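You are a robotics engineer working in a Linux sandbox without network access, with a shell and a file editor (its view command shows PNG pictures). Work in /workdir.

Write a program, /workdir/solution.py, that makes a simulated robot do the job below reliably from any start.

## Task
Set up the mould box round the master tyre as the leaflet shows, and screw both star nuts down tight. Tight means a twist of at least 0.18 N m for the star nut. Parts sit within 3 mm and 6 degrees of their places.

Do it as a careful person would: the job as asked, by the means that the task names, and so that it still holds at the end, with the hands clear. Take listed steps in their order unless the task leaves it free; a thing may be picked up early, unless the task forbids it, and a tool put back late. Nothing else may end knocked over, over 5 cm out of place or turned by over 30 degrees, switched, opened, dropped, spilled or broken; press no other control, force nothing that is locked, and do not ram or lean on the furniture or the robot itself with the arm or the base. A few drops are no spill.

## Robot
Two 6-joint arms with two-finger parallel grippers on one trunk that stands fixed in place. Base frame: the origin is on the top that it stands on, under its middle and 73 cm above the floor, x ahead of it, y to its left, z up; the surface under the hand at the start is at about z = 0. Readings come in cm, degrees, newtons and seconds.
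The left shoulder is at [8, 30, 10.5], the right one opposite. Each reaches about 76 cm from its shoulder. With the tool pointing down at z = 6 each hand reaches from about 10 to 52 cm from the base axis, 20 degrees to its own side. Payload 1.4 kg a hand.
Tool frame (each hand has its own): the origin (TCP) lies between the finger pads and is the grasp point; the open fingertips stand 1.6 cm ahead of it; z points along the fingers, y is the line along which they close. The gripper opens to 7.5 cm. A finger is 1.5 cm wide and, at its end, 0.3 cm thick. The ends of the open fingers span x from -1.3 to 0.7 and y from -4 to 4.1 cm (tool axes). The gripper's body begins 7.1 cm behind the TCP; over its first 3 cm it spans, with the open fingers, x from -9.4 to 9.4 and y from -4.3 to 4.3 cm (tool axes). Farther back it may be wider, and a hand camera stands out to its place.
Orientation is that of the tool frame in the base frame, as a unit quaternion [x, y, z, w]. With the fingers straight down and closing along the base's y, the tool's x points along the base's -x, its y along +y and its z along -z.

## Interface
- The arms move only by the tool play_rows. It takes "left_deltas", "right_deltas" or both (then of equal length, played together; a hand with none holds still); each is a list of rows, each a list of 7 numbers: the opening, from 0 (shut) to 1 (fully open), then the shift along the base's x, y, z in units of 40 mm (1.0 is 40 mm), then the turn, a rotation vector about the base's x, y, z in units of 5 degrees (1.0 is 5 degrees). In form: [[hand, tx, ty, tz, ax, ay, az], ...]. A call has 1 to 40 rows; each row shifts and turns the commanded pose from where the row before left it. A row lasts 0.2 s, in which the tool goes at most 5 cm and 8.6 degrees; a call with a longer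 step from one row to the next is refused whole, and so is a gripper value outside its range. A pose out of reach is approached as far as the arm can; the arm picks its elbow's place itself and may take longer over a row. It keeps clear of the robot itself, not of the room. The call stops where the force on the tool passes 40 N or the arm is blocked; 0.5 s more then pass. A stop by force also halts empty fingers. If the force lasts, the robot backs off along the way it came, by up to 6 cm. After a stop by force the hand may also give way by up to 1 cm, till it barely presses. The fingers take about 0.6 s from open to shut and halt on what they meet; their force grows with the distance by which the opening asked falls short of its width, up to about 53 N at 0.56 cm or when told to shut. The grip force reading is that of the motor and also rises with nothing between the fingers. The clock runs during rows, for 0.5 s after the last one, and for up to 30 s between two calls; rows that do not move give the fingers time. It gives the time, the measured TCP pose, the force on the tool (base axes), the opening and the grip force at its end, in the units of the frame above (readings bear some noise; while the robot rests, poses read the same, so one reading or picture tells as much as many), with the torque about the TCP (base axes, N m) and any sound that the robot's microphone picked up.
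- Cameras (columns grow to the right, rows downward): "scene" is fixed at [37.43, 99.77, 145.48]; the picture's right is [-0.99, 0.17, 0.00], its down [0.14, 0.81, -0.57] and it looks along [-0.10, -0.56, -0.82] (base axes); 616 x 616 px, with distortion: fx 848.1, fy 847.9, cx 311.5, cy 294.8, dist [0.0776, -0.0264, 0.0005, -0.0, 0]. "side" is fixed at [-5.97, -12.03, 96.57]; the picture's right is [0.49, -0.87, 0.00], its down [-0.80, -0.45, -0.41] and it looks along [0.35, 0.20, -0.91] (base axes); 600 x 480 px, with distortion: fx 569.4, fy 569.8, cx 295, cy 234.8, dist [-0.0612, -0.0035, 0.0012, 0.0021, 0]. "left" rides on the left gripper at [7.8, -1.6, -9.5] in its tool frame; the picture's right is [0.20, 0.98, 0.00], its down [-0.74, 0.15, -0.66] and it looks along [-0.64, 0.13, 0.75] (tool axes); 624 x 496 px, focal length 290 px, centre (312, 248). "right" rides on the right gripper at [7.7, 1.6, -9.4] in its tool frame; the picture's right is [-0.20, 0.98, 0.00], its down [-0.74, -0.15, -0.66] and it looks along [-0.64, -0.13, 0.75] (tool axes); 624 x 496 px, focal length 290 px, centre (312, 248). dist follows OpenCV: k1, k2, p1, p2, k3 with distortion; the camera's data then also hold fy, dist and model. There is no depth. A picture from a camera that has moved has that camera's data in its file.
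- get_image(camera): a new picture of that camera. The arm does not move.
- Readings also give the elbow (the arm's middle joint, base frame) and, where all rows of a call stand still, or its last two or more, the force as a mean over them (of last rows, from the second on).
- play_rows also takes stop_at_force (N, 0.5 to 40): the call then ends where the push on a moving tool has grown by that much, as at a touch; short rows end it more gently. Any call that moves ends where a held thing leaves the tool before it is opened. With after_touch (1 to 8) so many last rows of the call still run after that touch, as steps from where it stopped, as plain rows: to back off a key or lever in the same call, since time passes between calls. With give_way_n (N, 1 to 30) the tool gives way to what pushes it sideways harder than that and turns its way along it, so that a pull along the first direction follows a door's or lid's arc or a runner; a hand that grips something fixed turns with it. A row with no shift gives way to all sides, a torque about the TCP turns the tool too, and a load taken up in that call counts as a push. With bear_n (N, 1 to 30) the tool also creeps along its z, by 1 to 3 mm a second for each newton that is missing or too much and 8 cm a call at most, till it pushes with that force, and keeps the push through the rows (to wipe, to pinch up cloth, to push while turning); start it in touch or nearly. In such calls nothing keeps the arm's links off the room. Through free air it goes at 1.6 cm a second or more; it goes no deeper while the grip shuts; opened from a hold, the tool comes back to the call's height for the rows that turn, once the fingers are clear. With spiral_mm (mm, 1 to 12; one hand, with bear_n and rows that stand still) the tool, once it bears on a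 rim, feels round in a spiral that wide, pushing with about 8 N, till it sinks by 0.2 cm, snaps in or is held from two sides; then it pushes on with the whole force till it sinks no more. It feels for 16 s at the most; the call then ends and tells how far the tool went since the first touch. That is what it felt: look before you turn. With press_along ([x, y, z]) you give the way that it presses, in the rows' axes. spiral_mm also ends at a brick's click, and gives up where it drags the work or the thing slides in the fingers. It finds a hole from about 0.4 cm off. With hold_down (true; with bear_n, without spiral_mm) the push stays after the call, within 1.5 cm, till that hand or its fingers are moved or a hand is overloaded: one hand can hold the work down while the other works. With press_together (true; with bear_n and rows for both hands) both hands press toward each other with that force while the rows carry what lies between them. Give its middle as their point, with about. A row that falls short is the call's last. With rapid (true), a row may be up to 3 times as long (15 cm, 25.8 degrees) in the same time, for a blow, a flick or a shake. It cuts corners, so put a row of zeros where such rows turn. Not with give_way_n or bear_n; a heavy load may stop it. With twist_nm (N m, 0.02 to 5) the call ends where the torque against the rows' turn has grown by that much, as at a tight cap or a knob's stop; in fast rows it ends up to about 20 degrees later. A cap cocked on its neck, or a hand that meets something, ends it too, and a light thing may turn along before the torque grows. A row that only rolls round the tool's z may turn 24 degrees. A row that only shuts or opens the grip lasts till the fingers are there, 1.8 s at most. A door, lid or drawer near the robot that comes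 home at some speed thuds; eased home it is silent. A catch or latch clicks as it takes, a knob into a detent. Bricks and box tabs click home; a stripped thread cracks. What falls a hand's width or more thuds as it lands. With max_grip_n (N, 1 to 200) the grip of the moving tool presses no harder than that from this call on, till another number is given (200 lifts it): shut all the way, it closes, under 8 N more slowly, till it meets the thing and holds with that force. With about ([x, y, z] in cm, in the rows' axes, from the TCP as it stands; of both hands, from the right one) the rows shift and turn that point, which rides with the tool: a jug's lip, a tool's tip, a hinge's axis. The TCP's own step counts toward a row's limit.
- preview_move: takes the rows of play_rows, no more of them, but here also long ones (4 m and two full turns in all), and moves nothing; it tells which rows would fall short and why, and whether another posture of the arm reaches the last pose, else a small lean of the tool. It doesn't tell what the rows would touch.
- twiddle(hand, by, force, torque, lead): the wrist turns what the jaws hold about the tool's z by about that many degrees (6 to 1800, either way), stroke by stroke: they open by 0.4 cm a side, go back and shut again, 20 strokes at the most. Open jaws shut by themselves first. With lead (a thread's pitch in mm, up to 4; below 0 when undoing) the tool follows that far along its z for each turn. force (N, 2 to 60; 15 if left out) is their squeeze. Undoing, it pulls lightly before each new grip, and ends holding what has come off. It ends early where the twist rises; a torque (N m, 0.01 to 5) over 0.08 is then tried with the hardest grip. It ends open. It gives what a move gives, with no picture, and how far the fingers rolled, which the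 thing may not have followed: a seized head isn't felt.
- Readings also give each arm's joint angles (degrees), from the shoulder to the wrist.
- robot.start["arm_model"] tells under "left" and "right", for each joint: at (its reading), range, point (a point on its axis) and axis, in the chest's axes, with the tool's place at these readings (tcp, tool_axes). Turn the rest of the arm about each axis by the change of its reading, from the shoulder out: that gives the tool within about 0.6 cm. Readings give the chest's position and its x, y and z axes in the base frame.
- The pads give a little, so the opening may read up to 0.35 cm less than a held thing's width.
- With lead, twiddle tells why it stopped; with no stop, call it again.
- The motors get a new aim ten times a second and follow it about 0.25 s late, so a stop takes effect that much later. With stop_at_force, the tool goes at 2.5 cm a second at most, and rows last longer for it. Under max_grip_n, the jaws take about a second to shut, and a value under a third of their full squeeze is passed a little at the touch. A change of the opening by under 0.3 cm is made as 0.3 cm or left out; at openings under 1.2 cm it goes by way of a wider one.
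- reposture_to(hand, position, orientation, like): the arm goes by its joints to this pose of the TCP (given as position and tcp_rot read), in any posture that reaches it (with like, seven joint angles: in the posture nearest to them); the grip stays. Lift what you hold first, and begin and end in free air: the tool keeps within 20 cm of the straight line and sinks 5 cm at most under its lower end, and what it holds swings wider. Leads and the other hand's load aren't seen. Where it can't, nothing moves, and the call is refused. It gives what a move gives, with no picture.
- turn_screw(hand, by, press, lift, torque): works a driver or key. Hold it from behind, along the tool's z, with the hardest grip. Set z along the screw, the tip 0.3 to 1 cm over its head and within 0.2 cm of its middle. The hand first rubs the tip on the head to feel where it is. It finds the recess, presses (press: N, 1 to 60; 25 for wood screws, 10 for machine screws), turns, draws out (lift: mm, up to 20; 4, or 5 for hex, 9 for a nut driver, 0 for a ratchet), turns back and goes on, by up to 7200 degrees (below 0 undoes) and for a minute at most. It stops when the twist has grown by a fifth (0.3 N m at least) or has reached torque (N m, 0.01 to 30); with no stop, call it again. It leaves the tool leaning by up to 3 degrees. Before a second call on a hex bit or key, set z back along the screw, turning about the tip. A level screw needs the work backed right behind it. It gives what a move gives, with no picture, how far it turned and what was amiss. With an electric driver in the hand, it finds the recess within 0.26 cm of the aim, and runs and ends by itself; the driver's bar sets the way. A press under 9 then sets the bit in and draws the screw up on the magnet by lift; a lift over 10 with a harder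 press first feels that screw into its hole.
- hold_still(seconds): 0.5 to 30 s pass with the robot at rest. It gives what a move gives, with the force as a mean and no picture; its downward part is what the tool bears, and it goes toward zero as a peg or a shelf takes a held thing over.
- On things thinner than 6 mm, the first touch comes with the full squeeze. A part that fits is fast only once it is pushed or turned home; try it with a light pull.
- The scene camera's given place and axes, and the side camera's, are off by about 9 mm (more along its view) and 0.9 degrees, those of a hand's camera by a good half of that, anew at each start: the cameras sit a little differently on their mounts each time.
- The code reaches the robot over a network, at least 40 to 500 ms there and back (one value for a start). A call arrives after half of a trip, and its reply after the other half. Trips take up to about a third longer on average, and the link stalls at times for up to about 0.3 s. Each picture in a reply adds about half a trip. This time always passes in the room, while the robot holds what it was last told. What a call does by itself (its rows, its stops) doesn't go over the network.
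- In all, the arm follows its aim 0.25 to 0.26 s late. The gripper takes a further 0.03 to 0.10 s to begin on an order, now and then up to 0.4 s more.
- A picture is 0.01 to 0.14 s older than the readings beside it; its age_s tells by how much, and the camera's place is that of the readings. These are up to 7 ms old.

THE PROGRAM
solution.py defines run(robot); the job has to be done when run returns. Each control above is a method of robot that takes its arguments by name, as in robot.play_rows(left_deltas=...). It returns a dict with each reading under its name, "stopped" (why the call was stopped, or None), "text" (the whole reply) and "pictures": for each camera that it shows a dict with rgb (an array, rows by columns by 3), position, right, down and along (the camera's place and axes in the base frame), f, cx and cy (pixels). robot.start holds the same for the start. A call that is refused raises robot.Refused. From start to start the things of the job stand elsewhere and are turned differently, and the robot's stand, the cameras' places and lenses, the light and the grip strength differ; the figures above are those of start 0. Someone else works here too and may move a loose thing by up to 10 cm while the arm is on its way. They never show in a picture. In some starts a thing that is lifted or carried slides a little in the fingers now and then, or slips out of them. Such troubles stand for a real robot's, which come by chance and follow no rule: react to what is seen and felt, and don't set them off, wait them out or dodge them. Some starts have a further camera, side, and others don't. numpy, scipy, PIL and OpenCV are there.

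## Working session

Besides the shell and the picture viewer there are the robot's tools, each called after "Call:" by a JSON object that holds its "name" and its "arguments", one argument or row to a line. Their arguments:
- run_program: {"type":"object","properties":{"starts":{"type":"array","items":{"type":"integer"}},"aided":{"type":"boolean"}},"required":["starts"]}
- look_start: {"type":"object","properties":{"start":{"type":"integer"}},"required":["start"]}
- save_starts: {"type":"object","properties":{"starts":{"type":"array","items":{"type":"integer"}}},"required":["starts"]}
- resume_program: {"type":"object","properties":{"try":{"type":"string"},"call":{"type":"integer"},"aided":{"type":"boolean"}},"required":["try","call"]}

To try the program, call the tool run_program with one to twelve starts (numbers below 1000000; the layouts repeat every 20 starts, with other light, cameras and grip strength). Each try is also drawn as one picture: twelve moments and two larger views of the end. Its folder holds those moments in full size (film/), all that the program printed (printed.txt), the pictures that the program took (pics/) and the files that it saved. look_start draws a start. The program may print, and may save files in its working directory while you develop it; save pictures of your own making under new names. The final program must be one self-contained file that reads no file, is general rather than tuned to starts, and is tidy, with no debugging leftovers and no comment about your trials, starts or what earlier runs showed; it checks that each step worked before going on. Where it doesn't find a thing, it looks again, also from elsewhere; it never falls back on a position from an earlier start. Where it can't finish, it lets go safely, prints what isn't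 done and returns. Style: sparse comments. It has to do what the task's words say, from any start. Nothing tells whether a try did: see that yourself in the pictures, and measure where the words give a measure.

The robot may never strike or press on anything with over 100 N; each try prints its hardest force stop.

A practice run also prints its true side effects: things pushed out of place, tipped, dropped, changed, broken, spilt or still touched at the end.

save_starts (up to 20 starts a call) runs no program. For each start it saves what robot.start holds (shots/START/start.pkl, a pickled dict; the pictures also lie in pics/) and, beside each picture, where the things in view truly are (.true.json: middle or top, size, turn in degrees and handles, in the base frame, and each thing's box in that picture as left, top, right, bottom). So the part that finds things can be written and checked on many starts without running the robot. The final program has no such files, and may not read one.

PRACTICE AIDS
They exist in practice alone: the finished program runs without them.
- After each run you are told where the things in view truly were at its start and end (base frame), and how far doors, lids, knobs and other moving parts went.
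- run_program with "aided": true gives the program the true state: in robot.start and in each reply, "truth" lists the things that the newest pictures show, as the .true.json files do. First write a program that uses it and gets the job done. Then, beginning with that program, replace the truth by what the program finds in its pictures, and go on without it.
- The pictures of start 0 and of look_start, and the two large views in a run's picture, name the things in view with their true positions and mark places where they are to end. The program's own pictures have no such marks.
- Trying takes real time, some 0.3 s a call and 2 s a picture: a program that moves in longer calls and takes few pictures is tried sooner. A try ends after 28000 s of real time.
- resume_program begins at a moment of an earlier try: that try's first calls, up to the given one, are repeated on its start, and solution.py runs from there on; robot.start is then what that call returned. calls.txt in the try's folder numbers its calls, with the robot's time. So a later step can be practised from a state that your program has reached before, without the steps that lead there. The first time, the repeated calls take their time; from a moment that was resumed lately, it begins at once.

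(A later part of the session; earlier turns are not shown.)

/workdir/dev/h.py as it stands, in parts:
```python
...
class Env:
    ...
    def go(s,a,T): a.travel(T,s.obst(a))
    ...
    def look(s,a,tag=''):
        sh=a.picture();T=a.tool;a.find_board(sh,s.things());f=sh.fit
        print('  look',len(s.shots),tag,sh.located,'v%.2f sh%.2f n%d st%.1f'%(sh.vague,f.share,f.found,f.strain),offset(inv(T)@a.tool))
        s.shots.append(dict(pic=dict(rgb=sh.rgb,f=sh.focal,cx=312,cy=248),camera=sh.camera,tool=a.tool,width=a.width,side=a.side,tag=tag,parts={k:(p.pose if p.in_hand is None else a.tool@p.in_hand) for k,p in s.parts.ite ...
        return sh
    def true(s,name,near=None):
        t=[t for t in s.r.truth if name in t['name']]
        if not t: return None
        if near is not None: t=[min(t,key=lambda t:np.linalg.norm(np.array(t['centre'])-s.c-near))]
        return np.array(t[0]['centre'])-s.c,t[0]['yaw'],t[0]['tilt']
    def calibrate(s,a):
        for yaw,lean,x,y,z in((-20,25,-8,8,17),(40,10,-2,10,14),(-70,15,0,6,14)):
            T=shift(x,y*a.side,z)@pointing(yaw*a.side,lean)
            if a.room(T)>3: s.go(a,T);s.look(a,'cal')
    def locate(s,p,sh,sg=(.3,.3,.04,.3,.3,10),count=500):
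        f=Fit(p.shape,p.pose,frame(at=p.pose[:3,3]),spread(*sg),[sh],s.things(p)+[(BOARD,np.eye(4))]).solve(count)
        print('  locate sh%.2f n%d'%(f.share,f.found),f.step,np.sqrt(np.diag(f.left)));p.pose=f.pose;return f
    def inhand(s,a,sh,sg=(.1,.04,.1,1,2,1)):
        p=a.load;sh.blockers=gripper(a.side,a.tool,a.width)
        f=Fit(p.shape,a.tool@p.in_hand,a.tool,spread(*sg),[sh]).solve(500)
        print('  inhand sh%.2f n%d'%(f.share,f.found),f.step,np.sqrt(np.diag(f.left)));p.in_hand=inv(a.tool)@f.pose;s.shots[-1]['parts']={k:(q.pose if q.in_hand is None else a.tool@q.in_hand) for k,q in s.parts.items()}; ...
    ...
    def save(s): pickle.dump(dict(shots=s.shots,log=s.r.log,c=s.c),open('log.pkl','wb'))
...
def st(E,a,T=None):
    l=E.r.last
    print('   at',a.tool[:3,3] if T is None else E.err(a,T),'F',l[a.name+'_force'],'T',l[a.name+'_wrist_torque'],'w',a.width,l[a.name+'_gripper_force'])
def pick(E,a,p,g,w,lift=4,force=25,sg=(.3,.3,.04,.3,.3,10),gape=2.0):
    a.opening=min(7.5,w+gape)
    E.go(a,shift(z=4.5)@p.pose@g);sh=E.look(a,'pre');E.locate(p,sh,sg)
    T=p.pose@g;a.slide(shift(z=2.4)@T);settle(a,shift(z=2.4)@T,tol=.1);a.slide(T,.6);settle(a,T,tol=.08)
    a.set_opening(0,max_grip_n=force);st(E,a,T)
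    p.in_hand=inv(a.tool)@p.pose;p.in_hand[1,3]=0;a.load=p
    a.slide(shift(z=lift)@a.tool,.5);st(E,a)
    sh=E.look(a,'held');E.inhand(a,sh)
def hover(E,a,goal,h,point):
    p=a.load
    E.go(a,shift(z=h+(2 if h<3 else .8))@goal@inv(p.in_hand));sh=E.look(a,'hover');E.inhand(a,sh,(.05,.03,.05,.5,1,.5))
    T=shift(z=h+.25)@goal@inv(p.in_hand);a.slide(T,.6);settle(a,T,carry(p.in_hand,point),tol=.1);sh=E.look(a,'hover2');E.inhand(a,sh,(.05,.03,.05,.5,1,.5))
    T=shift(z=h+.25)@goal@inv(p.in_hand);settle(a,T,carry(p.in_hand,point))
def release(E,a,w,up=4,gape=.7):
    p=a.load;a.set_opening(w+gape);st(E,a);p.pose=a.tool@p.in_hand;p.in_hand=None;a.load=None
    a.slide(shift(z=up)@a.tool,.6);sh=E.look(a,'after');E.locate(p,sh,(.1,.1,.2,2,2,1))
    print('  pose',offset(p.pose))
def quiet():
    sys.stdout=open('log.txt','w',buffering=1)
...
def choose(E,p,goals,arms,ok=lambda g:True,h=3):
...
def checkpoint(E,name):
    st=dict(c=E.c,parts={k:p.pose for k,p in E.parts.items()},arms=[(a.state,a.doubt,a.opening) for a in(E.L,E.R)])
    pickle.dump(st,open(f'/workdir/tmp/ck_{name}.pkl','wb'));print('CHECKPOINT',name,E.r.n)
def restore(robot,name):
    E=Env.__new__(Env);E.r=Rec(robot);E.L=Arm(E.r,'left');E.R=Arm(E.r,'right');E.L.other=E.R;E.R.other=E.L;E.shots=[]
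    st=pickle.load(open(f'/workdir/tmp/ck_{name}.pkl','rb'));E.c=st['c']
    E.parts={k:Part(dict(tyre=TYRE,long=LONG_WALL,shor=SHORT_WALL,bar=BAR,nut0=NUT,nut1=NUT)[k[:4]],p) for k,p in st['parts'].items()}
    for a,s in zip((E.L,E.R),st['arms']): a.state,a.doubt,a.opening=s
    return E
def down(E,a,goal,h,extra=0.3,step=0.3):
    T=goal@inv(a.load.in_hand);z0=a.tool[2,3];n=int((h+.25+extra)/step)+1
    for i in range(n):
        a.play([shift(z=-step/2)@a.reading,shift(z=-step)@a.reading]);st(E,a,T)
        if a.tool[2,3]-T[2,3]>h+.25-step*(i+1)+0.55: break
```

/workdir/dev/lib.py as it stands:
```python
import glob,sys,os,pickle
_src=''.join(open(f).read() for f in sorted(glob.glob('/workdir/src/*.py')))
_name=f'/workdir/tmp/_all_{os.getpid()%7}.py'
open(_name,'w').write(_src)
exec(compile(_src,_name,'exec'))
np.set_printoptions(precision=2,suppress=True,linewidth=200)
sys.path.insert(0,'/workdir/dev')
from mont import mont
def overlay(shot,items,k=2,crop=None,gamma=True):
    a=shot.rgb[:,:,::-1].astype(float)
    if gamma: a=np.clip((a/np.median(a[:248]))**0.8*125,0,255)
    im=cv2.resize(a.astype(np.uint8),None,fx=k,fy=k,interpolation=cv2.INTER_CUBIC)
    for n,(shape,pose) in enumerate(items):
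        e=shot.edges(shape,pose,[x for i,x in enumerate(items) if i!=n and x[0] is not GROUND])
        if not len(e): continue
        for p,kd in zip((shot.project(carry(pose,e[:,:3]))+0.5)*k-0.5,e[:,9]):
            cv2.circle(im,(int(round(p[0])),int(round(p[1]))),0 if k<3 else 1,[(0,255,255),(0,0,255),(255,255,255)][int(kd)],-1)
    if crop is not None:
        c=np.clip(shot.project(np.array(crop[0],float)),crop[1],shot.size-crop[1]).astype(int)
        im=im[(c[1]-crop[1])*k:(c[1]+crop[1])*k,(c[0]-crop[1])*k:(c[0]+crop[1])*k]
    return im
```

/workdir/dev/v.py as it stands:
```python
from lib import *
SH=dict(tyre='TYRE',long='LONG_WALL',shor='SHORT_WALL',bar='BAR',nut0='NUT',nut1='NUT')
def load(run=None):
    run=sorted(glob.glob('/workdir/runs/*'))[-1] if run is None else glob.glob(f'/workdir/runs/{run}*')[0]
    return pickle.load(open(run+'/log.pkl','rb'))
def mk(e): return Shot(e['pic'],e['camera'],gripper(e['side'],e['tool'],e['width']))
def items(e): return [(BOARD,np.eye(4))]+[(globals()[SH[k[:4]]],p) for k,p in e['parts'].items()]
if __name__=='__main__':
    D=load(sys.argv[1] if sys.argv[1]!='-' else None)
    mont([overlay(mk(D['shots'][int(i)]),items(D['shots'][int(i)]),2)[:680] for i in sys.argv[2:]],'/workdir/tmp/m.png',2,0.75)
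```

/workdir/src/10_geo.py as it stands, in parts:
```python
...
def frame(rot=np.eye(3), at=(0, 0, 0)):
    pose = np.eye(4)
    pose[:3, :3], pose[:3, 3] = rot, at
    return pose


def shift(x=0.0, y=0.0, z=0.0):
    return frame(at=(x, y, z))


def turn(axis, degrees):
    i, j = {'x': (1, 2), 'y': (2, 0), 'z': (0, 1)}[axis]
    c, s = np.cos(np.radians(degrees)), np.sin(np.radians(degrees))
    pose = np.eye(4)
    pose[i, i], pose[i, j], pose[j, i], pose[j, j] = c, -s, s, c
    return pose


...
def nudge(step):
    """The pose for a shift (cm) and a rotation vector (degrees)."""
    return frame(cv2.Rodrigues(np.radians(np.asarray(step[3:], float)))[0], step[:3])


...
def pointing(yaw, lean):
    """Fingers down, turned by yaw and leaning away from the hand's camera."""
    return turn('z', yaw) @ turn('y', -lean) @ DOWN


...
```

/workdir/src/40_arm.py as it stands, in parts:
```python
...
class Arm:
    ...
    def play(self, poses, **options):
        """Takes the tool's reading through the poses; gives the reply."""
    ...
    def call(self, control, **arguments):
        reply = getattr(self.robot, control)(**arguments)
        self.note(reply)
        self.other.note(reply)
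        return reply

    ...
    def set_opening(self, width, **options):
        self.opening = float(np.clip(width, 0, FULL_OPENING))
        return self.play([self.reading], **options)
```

```bash
cd /workdir; ls runs/013_start0 runs/013_start0/film start0/pics; tail -60 runs/013_start0/log.txt; tail -25 runs/013_start0/calls.txt | cut -c1-200
```

```text
runs/013_start0:
calls.txt
film
film.png
log.pkl
log.txt
pics
printed.txt
solution.py

runs/013_start0/film:
00_0s.png
01_21s.png
02_40s.png
03_56s.png
04_77s.png
05_96s.png
06_116s.png
07_140s.png
08_170s.png
09_211s.png
10_255s.png
11_287s.png

start0/pics:
000_left.json
000_left.png
000_right.json
000_right.png
000_scene.json
000_scene.png
000_side.json
000_side.png
  inhand sh0.63 n98 [ 0.    0.01  0.02 -0.02 -0.49 -0.08] [0.02 0.01 0.04 0.13 0.46 0.19]
  settle 0 [-0.01 -0.01 -0.03] 0.19
  look 5 hover2 True v0.13 sh0.94 n245 st2.4 [ 0.01 -0.02  0.05  0.09  0.03 -0.09]
  inhand sh0.62 n98 [-0.01 -0.    0.01  0.03 -0.06 -0.06] [0.02 0.01 0.04 0.13 0.47 0.18]
  settle 5 [ 0.13 -0.12 -0.07] 0.4
   at [ 0.02  0.2   1.05 -0.1  -0.24  0.18] F [0.3, 2.6, 0.3] T [-0.08, 0.02, 0.03] w 0.53 27.6
  look 6  True v0.19 sh0.96 n205 st2.4 [0.04 0.02 0.11 0.05 0.06 0.08]
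  inhand sh0.61 n97 [ 0.01 -0.01  0.02 -0.06  0.16  0.08] [0.03 0.01 0.04 0.14 0.44 0.2 ]
  settle 2 [ 0.01 -0.03 -0.05] 0.21
   at [ 0.02 -0.04  0.94 -0.02 -0.2  -0.05] F [1.6, 7.8, 1.5] T [0.0, 0.04, -0.01] w 0.53 27.6
   at [ 0.02 -0.02  0.71 -0.01 -0.21 -0.05] F [0.2, 1.8, 0.6] T [-0.01, -0.03, -0.03] w 0.53 27.1
   at [-0.   -0.02  0.41  0.09 -0.21  0.  ] F [0.5, 1.7, 0.8] T [-0.04, -0.02, -0.02] w 0.53 27.8
   at [ 0.03 -0.03  0.23  0.09 -0.22  0.  ] F [0.5, 2.6, 1.2] T [-0.04, -0.04, 0.0] w 0.53 27.7
   at [ 0.03 -0.01  0.05  0.09 -0.22  0.01] F [1.9, 4.0, 3.5] T [-0.05, -0.03, -0.02] w 0.53 27.5
   at [-0.87  5.31  6.01] F [0.2, 1.4, -0.1] T [0.04, -0.03, -0.05] w 1.33 0.1
  look 7 after True v0.18 sh0.96 n238 st2.2 [-0.04  0.01  0.1   0.1   0.05  0.02]
  locate sh0.85 n69 [ 0.    0.02  0.08  0.42 -0.73 -0.13] [0.1  0.02 0.03 0.65 0.45 0.28]
  pose [-0.05  5.32  4.38  0.72 -0.59 -0.02]
(array([0. , 5.3, 4.3]), 180.0, 0)
SHORT
choose 3.276897747941587 right [ -0.8    0.     1.67   0.   130.     0.  ] [ 0.87  0.35 18.68 44.03]
  look 8 pre True v0.21 sh0.00 n197 st1.3 [ 0.04 -0.01 -0.02 -0.14 -0.09 -0.01]
  locate sh0.68 n72 [ 0.02 -0.02 -0.01 -0.3  -0.32  0.23] [0.02 0.08 0.03 0.27 0.37 0.16]
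  settle 0 [ 0.07  0.04 -0.06] 0.14
  settle 3 [ 0.05  0.02 -0.  ] 0.18
   at [0.08 0.01 0.02 0.11 0.14 0.15] F [-0.7, -0.7, 0.1] T [0.0, -0.01, -0.01] w 0.53 27.6
   at [  8.96 -31.31   8.03] F [-0.3, 0.4, -1.6] T [0.02, -0.01, -0.06] w 0.53 24.9
  look 9 held True v0.18 sh0.00 n183 st3.3 [-0.05 -0.09 -0.05 -0.01 -0.09 -0.14]
  inhand sh0.75 n112 [-0.07 -0.02  0.03  0.08 -2.47 -0.06] [0.03 0.01 0.06 0.13 0.57 0.2 ]
  look 10 hover True v0.19 sh0.92 n170 st1.5 [ 0.01 -0.08  0.   -0.09  0.08  0.03]
  inhand sh0.74 n110 [ 0.    0.01  0.01 -0.2   0.53 -0.03] [0.02 0.01 0.04 0.13 0.46 0.2 ]
  settle 2 [-0.06 -0.06 -0.06] 0.28
  look 11 hover2 True v0.15 sh0.89 n164 st0.8 [ 0.03 -0.02  0.02 -0.04  0.06  0.06]
  inhand sh0.89 n126 [-0.02 -0.01 -0.    0.37 -0.55  0.06] [0.02 0.01 0.04 0.15 0.53 0.21]
  settle 4 [-0.01 -0.01 -0.03] 0.21
   at [ 0.21 -0.09  1.54  0.31 -0.42 -0.16] F [-0.1, 0.1, 1.5] T [-0.06, 0.02, 0.01] w 0.53 24.1
  look 12  True v0.17 sh0.94 n133 st3.7 [ 0.04  0.05 -0.11 -0.05  0.02 -0.08]
  inhand sh0.18 n30 [-0.   -0.01  0.    0.21 -0.18 -0.04] [0.04 0.02 0.04 0.29 0.72 0.37]
  settle 5 [ 0.1  -0.01 -0.04] 0.18
   at [ 0.08 -0.04  0.95  0.11 -0.24  0.01] F [3.0, 3.5, 0.5] T [-0.02, -0.02, 0.04] w 0.53 24.8
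   at [ 0.1  -0.02  0.74  0.26 -0.35 -0.05] F [2.8, 2.1, 1.0] T [-0.02, -0.03, 0.04] w 0.53 24.4
   at [ 0.13 -0.07  0.51  0.51 -0.35 -0.32] F [0.8, -4.9, -1.0] T [0.04, -0.13, 0.02] w 0.53 24.4
   at [ 0.14 -0.05  0.35  0.25 -0.24 -0.31] F [0.5, -1.9, -0.2] T [0.02, -0.07, 0.01] w 0.53 24.6
   at [ 0.12 -0.03  0.14  0.15 -0.24 -0.36] F [1.3, 0.1, 1.5] T [-0.01, -0.08, 0.04] w 0.53 24.4
   at [-1.18 -5.25  5.77] F [1.2, 1.2, 1.4] T [-0.01, -0.05, -0.02] w 1.33 0.0
  look 13 after True v0.18 sh0.94 n174 st1.8 [ 0.01 -0.05 -0.03 -0.15  0.01  0.13]
  locate sh0.90 n45 [-0.   -0.08 -0.03  0.98  0.04 -0.52] [0.1  0.06 0.07 1.51 1.32 0.64]
  pose [-0.32 -5.34  4.07  1.21  0.91 -0.19]
(array([ 0. , -5.3,  4.3]), -180.0, 1)
BAR
choose 1.5053155201289181 right [ -0.36   0.     1.67   0.   160.     0.  ] [ 1.    0.95 34.88 12.12]
  look 14 pre True v0.18 sh0.37 n200 st6.6 [ 0.09  0.13  0.01 -0.08 -0.17  0.12]
  locate sh0.95 n199 [ 0.12 -0.04 -0.12  0.1  -0.54  0.07] [0.02 0.01 0.02 0.29 0.15 0.07]
  settle 1 [-0.03 -0.04  0.12] 0.23
  settle 0 [ 0.05 -0.   -0.03] 0.23
   at [-0.02 -0.01 -0.28 -0.12  0.34  0.06] F [0.3, 0.4, 0.3] T [-0.03, -0.03, 0.0] w 3.76 21.3
   at [  4.63 -18.73   6.05] F [-0.3, 0.8, -2.6] T [0.04, -0.04, -0.01] w 3.76 26.6
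  look 15 held True v0.17 sh0.90 n227 st8.9 [ 0.1   0.12 -0.09 -0.19  0.01  0.04]
  inhand sh0.90 n184 [-0.05  0.    0.03  0.17  0.32  0.08] [0.01 0.01 0.01 0.25 0.09 0.09]
   >> 85 play_rows right joints allow a turn about the tool's z of: [90.0, -150.0] | stopped in row 4 (right hand): the held thing left the tool; the commanded pose is now the measured one
155 253.8 s play_rows
156 254.2 s get_image
157 255.4 s play_rows
158 256.5 s play_rows
159 257.5 s play_rows
160 258.6 s play_rows
161 259.6 s play_rows
162 260.6 s play_rows
163 261.9 s play_rows
164 263.2 s play_rows
165 264.6 s play_rows
166 265.9 s play_rows
167 267.1 s play_rows
168 268.6 s play_rows
169 270.9 s play_rows
170 271.3 s get_image
171 274.0 s play_rows
172 274.4 s get_image
173 276.2 s play_rows
174 277.4 s play_rows
175 279.3 s play_rows
176 281.1 s play_rows
177 283.5 s play_rows
178 283.9 s get_image
179 287.1 s play_rows
```

View /workdir/start0/pics/000_scene.png

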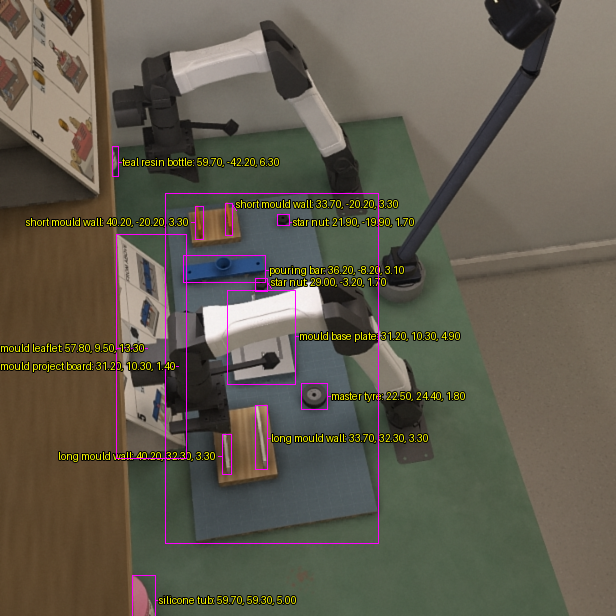

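```bash
cd /workdir; cat > solution.py <<'E'
import sys; sys.path.insert(0,'/workdir/dev')
from h import *
def run(robot):
    quiet();E=restore(robot,'long');L,R=E.L,E.R
    try:
        for i in(0,1): E.parts['short%d'%i].pose=shift(0,5.3*(1-2*i),4.3)
        R.set_opening(7.5)
        E.go(R,shift(-4,-8,15)@pointing(20,20));E.look(R);E.go(R,shift(0,-16,13)@pointing(60,20));sh=E.look(R)
        p=E.parts['bar'];print('BAR',E.true('bar'))
        t=E.true('bar');p.pose=frame(at=t[0])@turn('z',t[1])@shift(z=-1.25)
        E.locate(p,sh,(.3,.3,.2,4,4,3),3000)
        a,g,goal=choose(E,p,[shift(0,0,6.7)@turn('z',k) for k in(90,-90)],[R],h=4)
        pick(E,a,p,g.pose,3.8,sg=(.2,.2,.1,1,1,2),lift=3.5,gape=1.6,force=40)
        hover(E,a,goal,2.1,(0,0,0));down(E,a,goal,2.1);release(E,a,3.8);p.pose=goal;print(E.true('bar'))
        checkpoint(E,'bar')
    finally: E.save()
E
```

```text
(no output)
```

Call:
{"name": "resume_program", "arguments": {
  "try": "013_start0",
  "call": 179,
  "aided": true
}}

```text
start 0: the program ran to its end; ended at 352 s after 48 calls; force stops 0; side effects: none; picture: runs/014_start0/film.png
truly, at the start (base frame, cm): master tyre middle [22.5, 24.4, 1.8], turned 23.0 degrees; long mould wall middle [33.7, 32.3, 3.3], turned -90.0 degrees; short mould wall middle [33.7, -20.2, 3.3], turned -90.0 degrees; long mould wall middle [40.2, 32.3, 3.3], turned -90.0 degrees; short mould wall middle [40.2, -20.2, 3.3], turned -90.0 degrees; pouring bar middle [36.2, -8.2, 3.1], turned 0.0 degrees; star nut middle [29.0, -3.2, 1.7], turned -19.0 degrees; star nut middle [21.9, -19.9, 1.7], turned -81.0 degrees; mould base plate middle [31.2, 10.3, 4.9], turned -90.0 degrees; mould project board middle [31.2, 10.3, 1.4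], turned -90.0 degrees; yellow resin bottle middle [62.7, -32.7, 6.3], turned -98.0 degrees; teal resin bottle middle [59.7, -42.2, 6.3], turned -118.0 degrees; mould leaflet middle [57.8, 9.5, 13.3], turned -88.0 degrees; silicone tub middle [59.7, 59.3, 5.0], turned -76.0 degrees
truly, at the end (base frame, cm): master tyre middle [31.2, 10.1, 4.1], turned 22.0 degrees; long mould wall middle [27.5, 10.1, 4.3], turned -91.0 degrees; short mould wall middle [31.2, 15.4, 4.3], turned 180.0 degrees; long mould wall middle [35.1, 10.1, 4.3], turned -90.0 degrees; short mould wall middle [31.2, 4.8, 4.3], turned 180.0 degrees; pouring bar middle [31.4, 10.1, 8.2], turned 89.0 degrees; star nut middle [29.0, -3.2, 1.7], turned -19.0 degrees; star nut middle [21.9, -19.9, 1.7], turned -80.0 degrees; mould base plate middle [31.2, 10.1, 4.9], turned -90.0 degrees; mould project board middle [31.2, 10.3, 1.4], turned -90.0 degrees; mould leaflet middle [57.8, 9.5, 13.3], turned -88.0 degrees; silicone tub middle [59.7, 59.3, 5.0], turned -76.0 degrees
```

```bash
cd /workdir; cat $(ls -d runs/* | tail -1)/log.txt
```

```text
  look 0  True v0.29 sh0.50 n400 st1.9 [-0.    0.08  0.06 -0.23  0.05  0.09]
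  look 1  True v0.27 sh0.66 n489 st3.9 [ 0.03 -0.07 -0.16 -0.17  0.04 -0.12]
BAR (array([ 2.6, -0.2,  7.3]), 90.0, 149)
  locate sh0.13 n24 [ 0.12  0.02  0.09  0.11  0.4  -1.68] [0.15 0.22 0.14 1.13 1.38 0.96]
choose 1.8812923363158687 right [ -0.53   0.     1.59   0.   150.     0.  ] [ 1.    0.99 27.38 30.16]
  look 2 pre True v0.22 sh0.74 n334 st20.6 [ 0.21 -0.28  0.03  0.48  0.25  0.56]
  locate sh0.34 n43 [-0.1  -0.07 -0.02 -0.23 -0.02  1.44] [0.03 0.11 0.08 0.87 0.61 0.35]
  settle 5 [-0.05  0.06 -0.07] 0.06
  settle 5 [-0.03  0.13  0.13] 0.36
   at [ 0.04  0.05  0.07  0.11 -0.12  0.06] F [1.7, 2.1, 0.7] T [-0.07, 0.04, 0.01] w 4.18 36.3
   at [ 2.48 -0.91 10.67] F [-2.1, -1.7, -1.8] T [0.01, -0.03, 0.03] w 4.18 36.0
  look 3 held True v0.20 sh0.82 n200 st4.1 [-0.11 -0.01  0.03 -0.16  0.22  0.06]
  inhand sh0.12 n33 [-0.01  0.03  0.02 -0.91 -0.17 -0.77] [0.03 0.02 0.05 0.51 0.37 0.36]
  look 4 hover True v0.14 sh0.92 n217 st4.2 [ 0.08 -0.02  0.05  0.11  0.13  0.04]
  inhand sh0.21 n42 [-0.02 -0.01 -0.02  0.03  0.76  0.01] [0.02 0.01 0.03 0.29 0.22 0.17]
  settle 5 [-0.06 -0.09 -0.26] 0.24
  look 5 hover2 True v0.18 sh0.95 n242 st2.6 [-0.04  0.05  0.06 -0.13  0.11 -0.03]
  inhand sh0.14 n33 [-0.01  0.    0.01  0.02 -0.02  0.1 ] [0.02 0.02 0.03 0.35 0.28 0.22]
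  settle 3 [ 0.04  0.   -0.08] 0.05
   at [-0.02 -0.    1.99 -0.08  0.05 -0.06] F [1.9, 2.6, -0.3] T [0.0, 0.05, 0.02] w 4.18 35.6
   at [0.01 0.01 1.8  0.03 0.09 0.04] F [1.1, 1.1, 0.0] T [-0.05, 0.01, 0.0] w 4.18 35.3
   at [-0.01 -0.05  1.48  0.06 -0.04 -0.09] F [1.0, 1.4, -0.7] T [-0.01, 0.04, -0.02] w 4.18 35.9
   at [-0.02  0.01  1.27  0.05 -0.07 -0.02] F [3.4, 4.5, 1.1] T [-0.03, 0.03, 0.03] w 4.18 36.0
   at [-0.03 -0.11  0.9  -0.04  0.02 -0.08] F [1.2, 2.0, 0.2] T [-0.04, 0.03, -0.03] w 4.18 35.5
   at [ 0.02 -0.13  0.56  0.06  0.07  0.02] F [3.1, 4.7, 1.9] T [-0.05, 0.08, -0.02] w 4.18 35.7
   at [ 0.02 -0.07  0.57  0.32 -0.19  0.03] F [4.3, 4.3, 3.0] T [-0.2, 0.06, 0.01] w 4.18 35.1
   at [-0.03 -0.04  0.34  0.32 -0.19  0.03] F [0.4, 0.3, 4.1] T [-0.21, 0.03, -0.03] w 4.14 35.7
   at [ 0.02 -0.03  0.33  0.5  -0.33 -0.1 ] F [1.4, 2.0, 3.7] T [-0.17, 0.08, -0.02] w 4.14 35.7
   at [ 0.04 -0.54  8.67] F [-0.6, -0.6, 1.6] T [-0.03, 0.03, -0.03] w 4.45 0.1
  look 6 after True v0.18 sh0.90 n339 st3.4 [ 0.08  0.1  -0.01 -0.09  0.09 -0.07]
  locate sh0.32 n44 [-0.14  0.04  0.11 -0.29 -0.19 -0.55] [0.02 0.06 0.05 0.59 1.05 0.21]
  pose [-0.11  0.03  7.13 -0.24 -0.57 89.35]
(array([ 0.2, -0.2,  8.2]), 89.0, 147)
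CHECKPOINT bar 48
```

View /workdir/runs/014_start0/film.png

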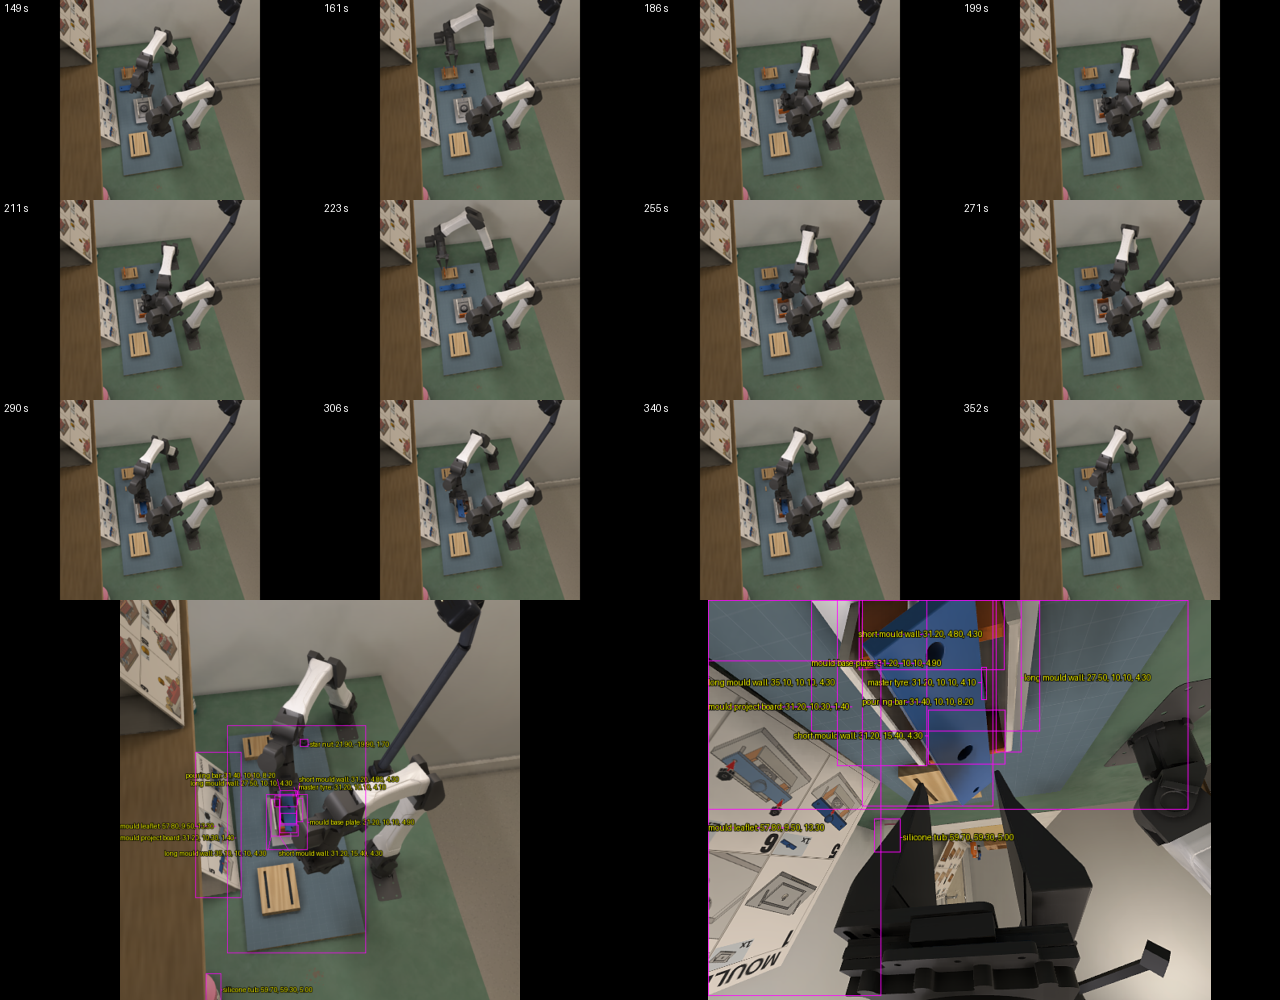

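```bash
cd /workdir/dev; python v.py 014 0 1 2 3; python - <<'E'
import pickle
D=pickle.load(open('/workdir/runs/013_start0/log.pkl','rb'))
k,a,r=D['log'][-1]
import numpy as np
np.set_printoptions(precision=2,suppress=True,linewidth=200)
print(np.array(a['right_deltas']));print(r['text'])
print(D['log'][-2][2].keys());print(D['log'][-3][2]['text'])
E
```

```text
[[ 0.    0.01  0.    0.37  0.   -0.    0.  ]
 [ 0.   -0.01 -0.01  0.38  0.   -0.    0.  ]
 [ 0.    0.04  0.32  0.16 -0.01  0.13  1.12]
 [ 0.    0.02  0.31  0.15  0.    0.11  1.12]
 [ 0.    0.01  0.31  0.15  0.01  0.09  1.12]
 [ 0.   -0.    0.31  0.14  0.02  0.07  1.12]
 [ 0.   -0.01  0.31  0.13  0.03  0.06  1.13]
 [ 0.   -0.03  0.3   0.12  0.04  0.04  1.13]
 [ 0.   -0.04  0.3   0.11  0.05  0.02  1.13]
 [ 0.   -0.05  0.3   0.11  0.07  0.01  1.13]
 [ 0.   -0.07  0.29  0.1   0.08 -0.01  1.13]
 [ 0.   -0.08  0.29  0.09  0.09 -0.02  1.13]
 [ 0.   -0.09  0.28  0.08  0.11 -0.03  1.13]
 [ 0.   -0.11  0.28  0.07  0.12 -0.05  1.12]
 [ 0.   -0.12  0.27  0.06  0.14 -0.06  1.12]
 [ 0.   -0.14  0.27  0.06  0.16 -0.07  1.12]
 [ 0.   -0.15  0.26  0.05  0.17 -0.08  1.12]
 [ 0.   -0.17  0.25  0.04  0.19 -0.09  1.11]
 [ 0.   -0.    0.   -0.18 -0.05  0.03  0.  ]
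 [ 0.   -0.01 -0.02 -0.19 -0.05  0.03  0.  ]
 [ 0.   -0.03 -0.03 -0.2  -0.05  0.03  0.  ]
 [ 0.   -0.04 -0.05 -0.21 -0.05  0.03  0.  ]]
time_s: 287.1
left_position: [24.6, 36.61, 19.5]
left_tcp_rot: [-0.171, 0.974, 0.03, 0.148]
left_force: [0.0, -0.1, 0.5]
left_wrist_torque: [-0.01, 0.01, -0.05]
left_gripper_width: 1.33
left_gripper_force: 0.0
left_joint angles: [-19.1, -20.0, 0.0, 104.2, 78.4, 90.7, 0.6]
left_elbow: [-0.69, 27.69, 35.29]
right_position: [36.32, -6.66, 10.5]
right_tcp_rot: [-0.066, 0.986, 0.017, 0.15]
right_force: [1.3, 0.2, 0.5]
right_wrist_torque: [-0.03, 0.08, 0.04]
right_gripper_width: 0.0
right_gripper_force: 41.0
right_joint angles: [37.8, 18.4, 0.0, 87.0, 59.2, 97.9, 29.2]
right_elbow: [14.2, -23.7, 35.61]
right joints allow a turn about the tool's z of: [90.0, -150.0]
chest position: [-0.01, -0.0, 10.49]
chest axes: [[1.0, 0.0, 0.0], [0.0, 1.0, 0.0], [0.0, 0.0, 1.0]]
stopped in row 4 (right hand): the held thing left the tool; the commanded pose is now the measured one
dict_keys(['stopped', 'text', 'taken'])
time_s: 283.5
left_position: [24.59, 36.63, 19.5]
left_tcp_rot: [-0.171, 0.974, 0.03, 0.148]
left_force: [0.6, 0.3, 0.3]
left_wrist_torque: [0.01, -0.02, 0.0]
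left_gripper_width: 1.33
left_gripper_force: 0.1
left_joint angles: [-19.2, -20.0, 0.0, 104.3, 78.4, 90.7, 0.6]
left_elbow: [-0.69, 27.69, 35.29]
right_position: [35.94, -8.65, 5.97]
right_tcp_rot: [0.007, 0.988, 0.001, 0.151]
right_force: [-0.3, 0.8, -2.6]
right_wrist_torque: [0.04, -0.04, -0.01]
right_gripper_width: 3.76
right_gripper_force: 26.6
right_joint angles: [36.2, 16.9, 0.0, 99.4, 49.6, 100.2, 35.7]
right_elbow: [13.81, -24.3, 35.8]
right joints allow a turn about the tool's z of: [80.0, -160.0]
chest position: [-0.01, -0.0, 10.49]
chest axes: [[1.0, 0.0, 0.0], [0.0, 1.0, 0.0], [0.0, 0.0, 1.0]]
```

View /workdir/tmp/m.png

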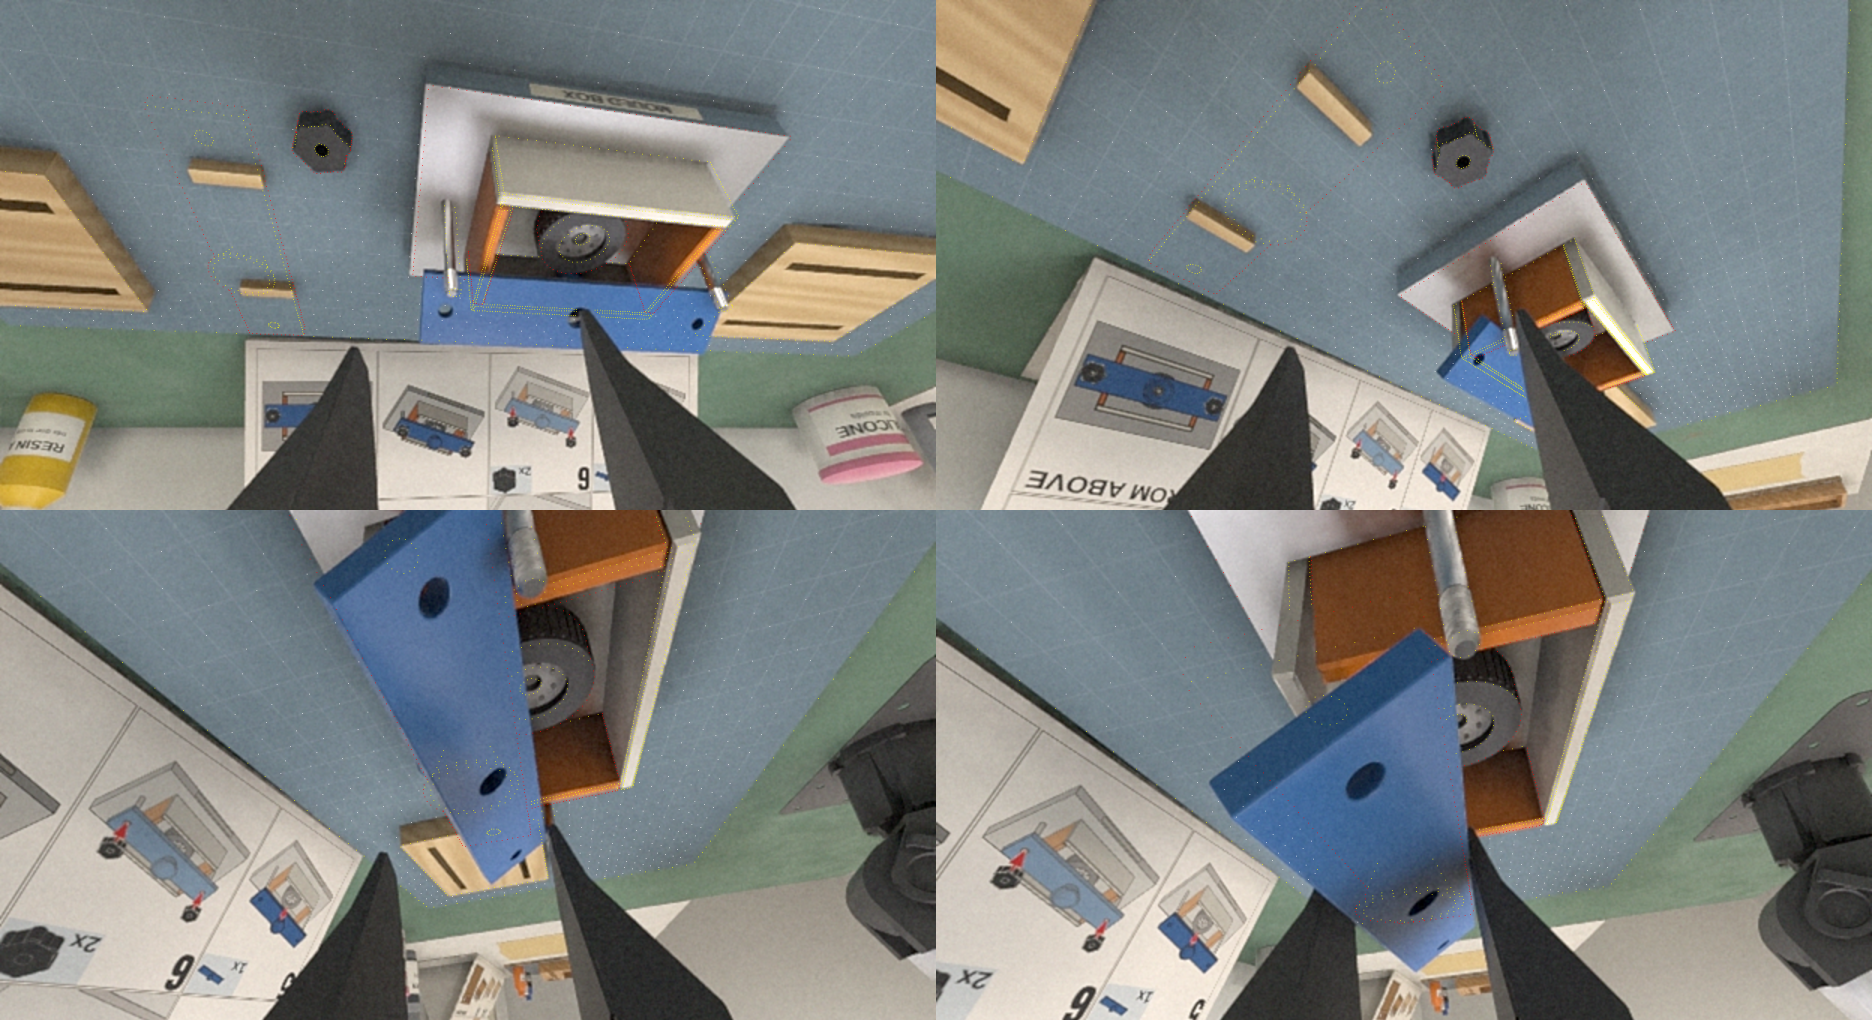

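```bash
cd /workdir; python - <<'E'
import pickle
for r in('013','014'):
  D=pickle.load(open(f'/workdir/runs/{r}_start0/log.pkl','rb'))
  for i,s in enumerate(D['shots']):
    print(r,i,s['tag'],[(t['centre'],t['yaw']) for t in s['truth'] if 'base plate' in t['name']],[(t['centre'],t['tilt']) for t in s['truth'] if 'long' in t['name'] or 'bar' in t['name']])
print([t for t in s['truth'] if 'plate' in t['name'] or 'board' in t['name']])
E
cat > solution.py <<'E'
import sys; sys.path.insert(0,'/workdir/dev')
from h import *
def run(robot):
    quiet();E=restore(robot,'long');L,R=E.L,E.R;R.opening=0;a=R
    try:
        for i in(0,1): E.parts['short%d'%i].pose=shift(0,5.3*(1-2*i),4.3)
        p=E.parts['bar'];p.in_hand=inv(nudge([-.36,0,1.4,0,160,0]));R.load=p
        sh=E.look(R);E.inhand(R,sh,(.3,.05,.3,1,2,1));sh=E.look(R);E.inhand(R,sh)
        goal=shift(0,0,6.7)@turn('z',90)
        hover(E,a,goal,2.1,(0,0,0));down(E,a,goal,2.1);release(E,a,3.8);p.pose=goal;print(E.true('bar'))
        checkpoint(E,'bar')
    finally: E.save()
E
```

```text
013 0  [([31.2, 10.3, 4.9], -90.0)] [([27.5, 10.3, 4.3], 0), ([34.9, 10.3, 4.3], 0), ([36.2, -8.2, 3.1], 0)]
013 1  [([31.2, 10.3, 4.9], -90.0)] [([27.5, 10.3, 4.3], 0), ([34.9, 10.3, 4.3], 0), ([36.2, -8.2, 3.1], 0)]
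013 2 pre [([31.2, 10.3, 4.9], -90.0)] [([27.5, 10.3, 4.3], 0), ([34.9, 10.3, 4.3], 0), ([36.2, -8.2, 3.1], 0)]
013 3 held [([31.2, 10.3, 4.9], -90.0)] [([27.5, 10.3, 4.3], 0), ([34.9, 10.3, 4.3], 0), ([36.2, -8.2, 3.1], 0)]
013 4 hover [([31.2, 10.3, 4.9], -90.0)] [([27.5, 10.3, 4.3], 0), ([34.9, 10.3, 4.3], 0), ([36.2, -8.2, 3.1], 0)]
013 5 hover2 [([31.2, 10.3, 4.9], -90.0)] [([27.5, 10.3, 4.3], 0), ([34.9, 10.3, 4.3], 0), ([36.2, -8.2, 3.1], 0)]
013 6  [([31.2, 10.3, 4.9], -90.0)] [([27.3, 10.3, 4.3], 7), ([34.9, 10.3, 4.3], 0), ([36.2, -8.2, 3.1], 0)]
013 7 after [([31.2, 10.3, 4.9], -90.0)] [([27.5, 10.3, 4.3], 0), ([34.9, 10.3, 4.3], 0), ([36.2, -8.2, 3.1], 0)]
013 8 pre [([31.2, 10.3, 4.9], -90.0)] [([27.5, 10.3, 4.3], 0), ([34.9, 10.3, 4.3], 0), ([36.2, -8.2, 3.1], 0)]
013 9 held [([31.2, 10.3, 4.9], -90.0)] [([27.5, 10.3, 4.3], 0), ([34.9, 10.3, 4.3], 0), ([36.2, -8.2, 3.1], 0)]
013 10 hover [([31.2, 10.3, 4.9], -90.0)] [([27.5, 10.3, 4.3], 0), ([34.9, 10.3, 4.3], 0), ([36.2, -8.2, 3.1], 0)]
013 11 hover2 [([31.2, 10.3, 4.9], -90.0)] [([27.5, 10.3, 4.3], 0), ([34.9, 10.3, 4.3], 0), ([36.2, -8.2, 3.1], 0)]
013 12  [([31.2, 10.3, 4.9], -90.0)] [([27.3, 10.3, 4.3], 7), ([35.1, 10.3, 4.3], 6), ([36.2, -8.2, 3.1], 0)]
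013 13 after [([31.2, 10.3, 4.9], -90.0)] [([27.5, 10.3, 4.3], 0), ([35.1, 10.3, 4.3], 6), ([36.2, -8.2, 3.1], 0)]
013 14 pre [([31.2, 10.3, 4.9], -90.0)] [([27.5, 10.3, 4.3], 0), ([35.1, 10.3, 4.3], 6), ([36.2, -8.2, 3.1], 0)]
013 15 held [([31.2, 10.3, 4.9], -90.0)] [([27.5, 10.3, 4.3], 0), ([35.1, 10.3, 4.3], 6), ([36.1, -8.3, 6.0], 1)]
014 0  [([31.2, 10.1, 4.9], -90.0)] [([27.5, 10.1, 4.3], 0), ([35.1, 10.1, 4.3], 7), ([33.8, 10.1, 7.3], 149)]
014 1  [([31.2, 10.1, 4.9], -90.0)] [([27.5, 10.1, 4.3], 0), ([35.1, 10.1, 4.3], 7), ([33.8, 10.1, 7.3], 149)]
014 2 pre [([31.2, 10.1, 4.9], -90.0)] [([27.5, 10.1, 4.3], 0), ([35.1, 10.1, 4.3], 7), ([33.8, 10.1, 7.3], 149)]
014 3 held [([31.2, 10.1, 4.9], -90.0)] [([27.5, 10.1, 4.3], 0), ([35.1, 10.1, 4.3], 7), ([33.8, 9.9, 10.2], 150)]
014 4 hover [([31.2, 10.1, 4.9], -90.0)] [([27.5, 10.1, 4.3], 0), ([35.1, 10.1, 4.3], 7), ([31.6, 10.3, 11.9], 149)]
014 5 hover2 [([31.2, 10.1, 4.9], -90.0)] [([27.5, 10.1, 4.3], 0), ([35.1, 10.1, 4.3], 7), ([31.3, 10.1, 9.9], 149)]
014 6 after [([31.2, 10.1, 4.9], -90.0)] [([27.5, 10.1, 4.3], 0), ([35.1, 10.1, 4.3], 7), ([31.4, 10.1, 8.2], 147)]
[{'name': 'mould base plate', 'centre': [31.2, 10.1, 4.9], 'size': [17.6, 11.6, 7.9], 'yaw': -90.0, 'tilt': 0, 'foot_top_z': [0.9, 8.8]}, {'name': 'mould project board', 'centre': [31.2, 10.3, 1.4], 'size': [76.0, 32.0, 2.7], 'yaw': -90.0, 'tilt': 0, 'foot_top_z': [0.0, 2.7]}]
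```

Call:
{"name": "resume_program", "arguments": {
  "try": "013_start0",
  "call": 177,
  "aided": true
}}

```text
start 0: the program ran to its end; ended at 311 s after 20 calls; force stops 0; side effects: none; picture: runs/015_start0/film.png
truly, at the start (base frame, cm): master tyre middle [22.5, 24.4, 1.8], turned 23.0 degrees; long mould wall middle [33.7, 32.3, 3.3], turned -90.0 degrees; short mould wall middle [33.7, -20.2, 3.3], turned -90.0 degrees; long mould wall middle [40.2, 32.3, 3.3], turned -90.0 degrees; short mould wall middle [40.2, -20.2, 3.3], turned -90.0 degrees; pouring bar middle [36.2, -8.2, 3.1], turned 0.0 degrees; star nut middle [29.0, -3.2, 1.7], turned -19.0 degrees; star nut middle [21.9, -19.9, 1.7], turned -81.0 degrees; mould base plate middle [31.2, 10.3, 4.9], turned -90.0 degrees; mould project board middle [31.2, 10.3, 1.4], turned -90.0 degrees; yellow resin bottle middle [62.7, -32.7, 6.3], turned -98.0 degrees; teal resin bottle middle [59.7, -42.2, 6.3], turned -118.0 degrees; mould leaflet middle [57.8, 9.5, 13.3], turned -88.0 degrees; silicone tub middle [59.7, 59.3, 5.0], turned -76.0 degrees
truly, at the end (base frame, cm): master tyre middle [31.2, 10.1, 4.1], turned 23.0 degrees; long mould wall middle [27.5, 10.1, 4.3], turned -90.0 degrees; short mould wall middle [31.4, 14.3, 4.1], turned -177.0 degrees; long mould wall middle [35.1, 10.1, 4.3], turned -90.0 degrees; short mould wall middle [31.1, 4.8, 4.3], turned -180.0 degrees; pouring bar middle [31.2, 10.2, 8.8], turned 90.0 degrees; star nut middle [29.0, -3.2, 1.7], turned -19.0 degrees; star nut middle [21.9, -19.9, 1.7], turned -80.0 degrees; mould base plate middle [31.2, 10.1, 4.9], turned -90.0 degrees; mould project board middle [31.2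, 10.3, 1.4], turned -90.0 degrees; mould leaflet middle [57.8, 9.5, 13.3], turned -88.0 degrees; silicone tub middle [59.7, 59.3, 5.0], turned -76.0 degrees
```

```bash
cd /workdir; cat $(ls -d runs/* | tail -1)/log.txt
```

```text
  look 0  True v0.40 sh0.34 n202 st4.1 [-0.01  0.03 -0.07 -0.47 -0.13  0.21]
  inhand sh0.89 n180 [-0.   -0.    0.08  0.14  0.18 -0.04] [0.01 0.01 0.01 0.24 0.09 0.09]
  look 1  True v0.07 sh0.34 n199 st0.5 [-0.   -0.01  0.   -0.01 -0.03  0.01]
  inhand sh0.86 n169 [ 0.    0.   -0.01  0.09  0.04 -0.02] [0.01 0.01 0.01 0.24 0.08 0.09]
  look 2 hover True v0.24 sh0.88 n319 st16.3 [ 0.25 -0.17  0.13  0.07  0.35  0.52]
  inhand sh0.87 n164 [ 0.01 -0.   -0.   -0.04 -0.13 -0.07] [0.01 0.01 0.01 0.25 0.1  0.1 ]
  settle 3 [0.02 0.04 0.01] 0.23
  look 3 hover2 True v0.17 sh0.91 n315 st1.5 [ 0.06 -0.01 -0.   -0.12  0.09  0.02]
  inhand sh0.81 n157 [ 0.01 -0.   -0.01 -0.09  0.12 -0.13] [0.01 0.01 0.01 0.24 0.09 0.1 ]
  settle 1 [-0.   -0.04 -0.04] 0.18
   at [ 0.01 -0.02  2.12  0.03 -0.02  0.14] F [3.3, 3.0, 1.4] T [0.0, 0.02, -0.02] w 3.76 26.3
   at [ 0.02 -0.05  2.06  0.21 -0.04  0.22] F [0.2, 0.1, -0.4] T [0.01, -0.01, -0.02] w 3.76 26.2
   at [ 0.   -0.01  1.64  0.07 -0.05  0.22] F [1.7, 2.0, 0.4] T [-0.04, 0.0, 0.03] w 3.76 26.2
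   at [-0.04  0.02  1.31  0.06 -0.08  0.3 ] F [0.3, 1.5, 0.7] T [-0.04, 0.02, 0.02] w 3.76 25.9
   at [ 0.    0.01  0.93  0.07 -0.09  0.31] F [2.2, 3.3, 0.4] T [-0.04, -0.03, 0.01] w 3.76 26.0
   at [ 0.02  0.02  0.89  0.16 -0.17  0.29] F [2.0, 2.6, 1.3] T [-0.01, 0.01, -0.03] w 3.76 26.8
   at [-0.03  0.05  0.92  0.66 -0.49  0.16] F [3.5, 5.8, 3.6] T [-0.2, 0.04, 0.07] w 3.76 26.4
   at [ 0.   -0.35  8.84] F [0.1, 0.5, 1.0] T [-0.01, 0.0, -0.01] w 4.48 0.1
  look 4 after True v0.19 sh0.87 n358 st1.7 [ 0.06 -0.02 -0.03 -0.05  0.14  0.01]
  locate sh0.89 n177 [-0.03 -0.02  0.12 -0.33  0.19  0.02] [0.01 0.03 0.02 0.16 0.32 0.08]
  pose [-0.01  0.    7.5   0.02 -0.5  90.18]
(array([ 0. , -0.1,  8.8]), 90.0, 0)
CHECKPOINT bar 20
```

```bash
cd /workdir; cat > solution.py <<'E'
import sys; sys.path.insert(0,'/workdir/dev')
from h import *
def run(robot):
    quiet();E=Env(robot);L,R=E.L,E.R
    try:
        E.calibrate(R);a=R
        p=min([E.parts['nut0'],E.parts['nut1']],key=lambda p:p.pose[1,3]*-1)
        print(p.pose[:3,3])
        a,g,goal=choose(E,p,[shift(0,-7.2,9.6)@turn('z',k) for k in range(0,360,20)],[R],ok=lambda g:g.pose[2,2]<-.999,h=2)
        pick(E,a,p,g.pose,2.42,sg=(.3,.3,.04,.3,.3,10),lift=3.5,gape=1.6)
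        hover(E,a,goal,0.3,(0,0,-.8));print(E.true('nut',goal[:3,3]))
        T=goal@inv(p.in_hand)
        for i in range(5):
            a.play([shift(z=-.1)@a.reading,shift(z=-.2)@a.reading]);st(E,a,T);print(E.true('nut',goal[:3,3]))
            if i>2: E.look(a)
        for i in range(3):
            r=a.call('twiddle',hand=a.name,by=720,force=15,torque=.2,lead=1);print(r['text']);st(E,a,T);E.look(a);print(E.true('nut',goal[:3,3]))
    finally: E.save()
E
```

```text
(no output)
```

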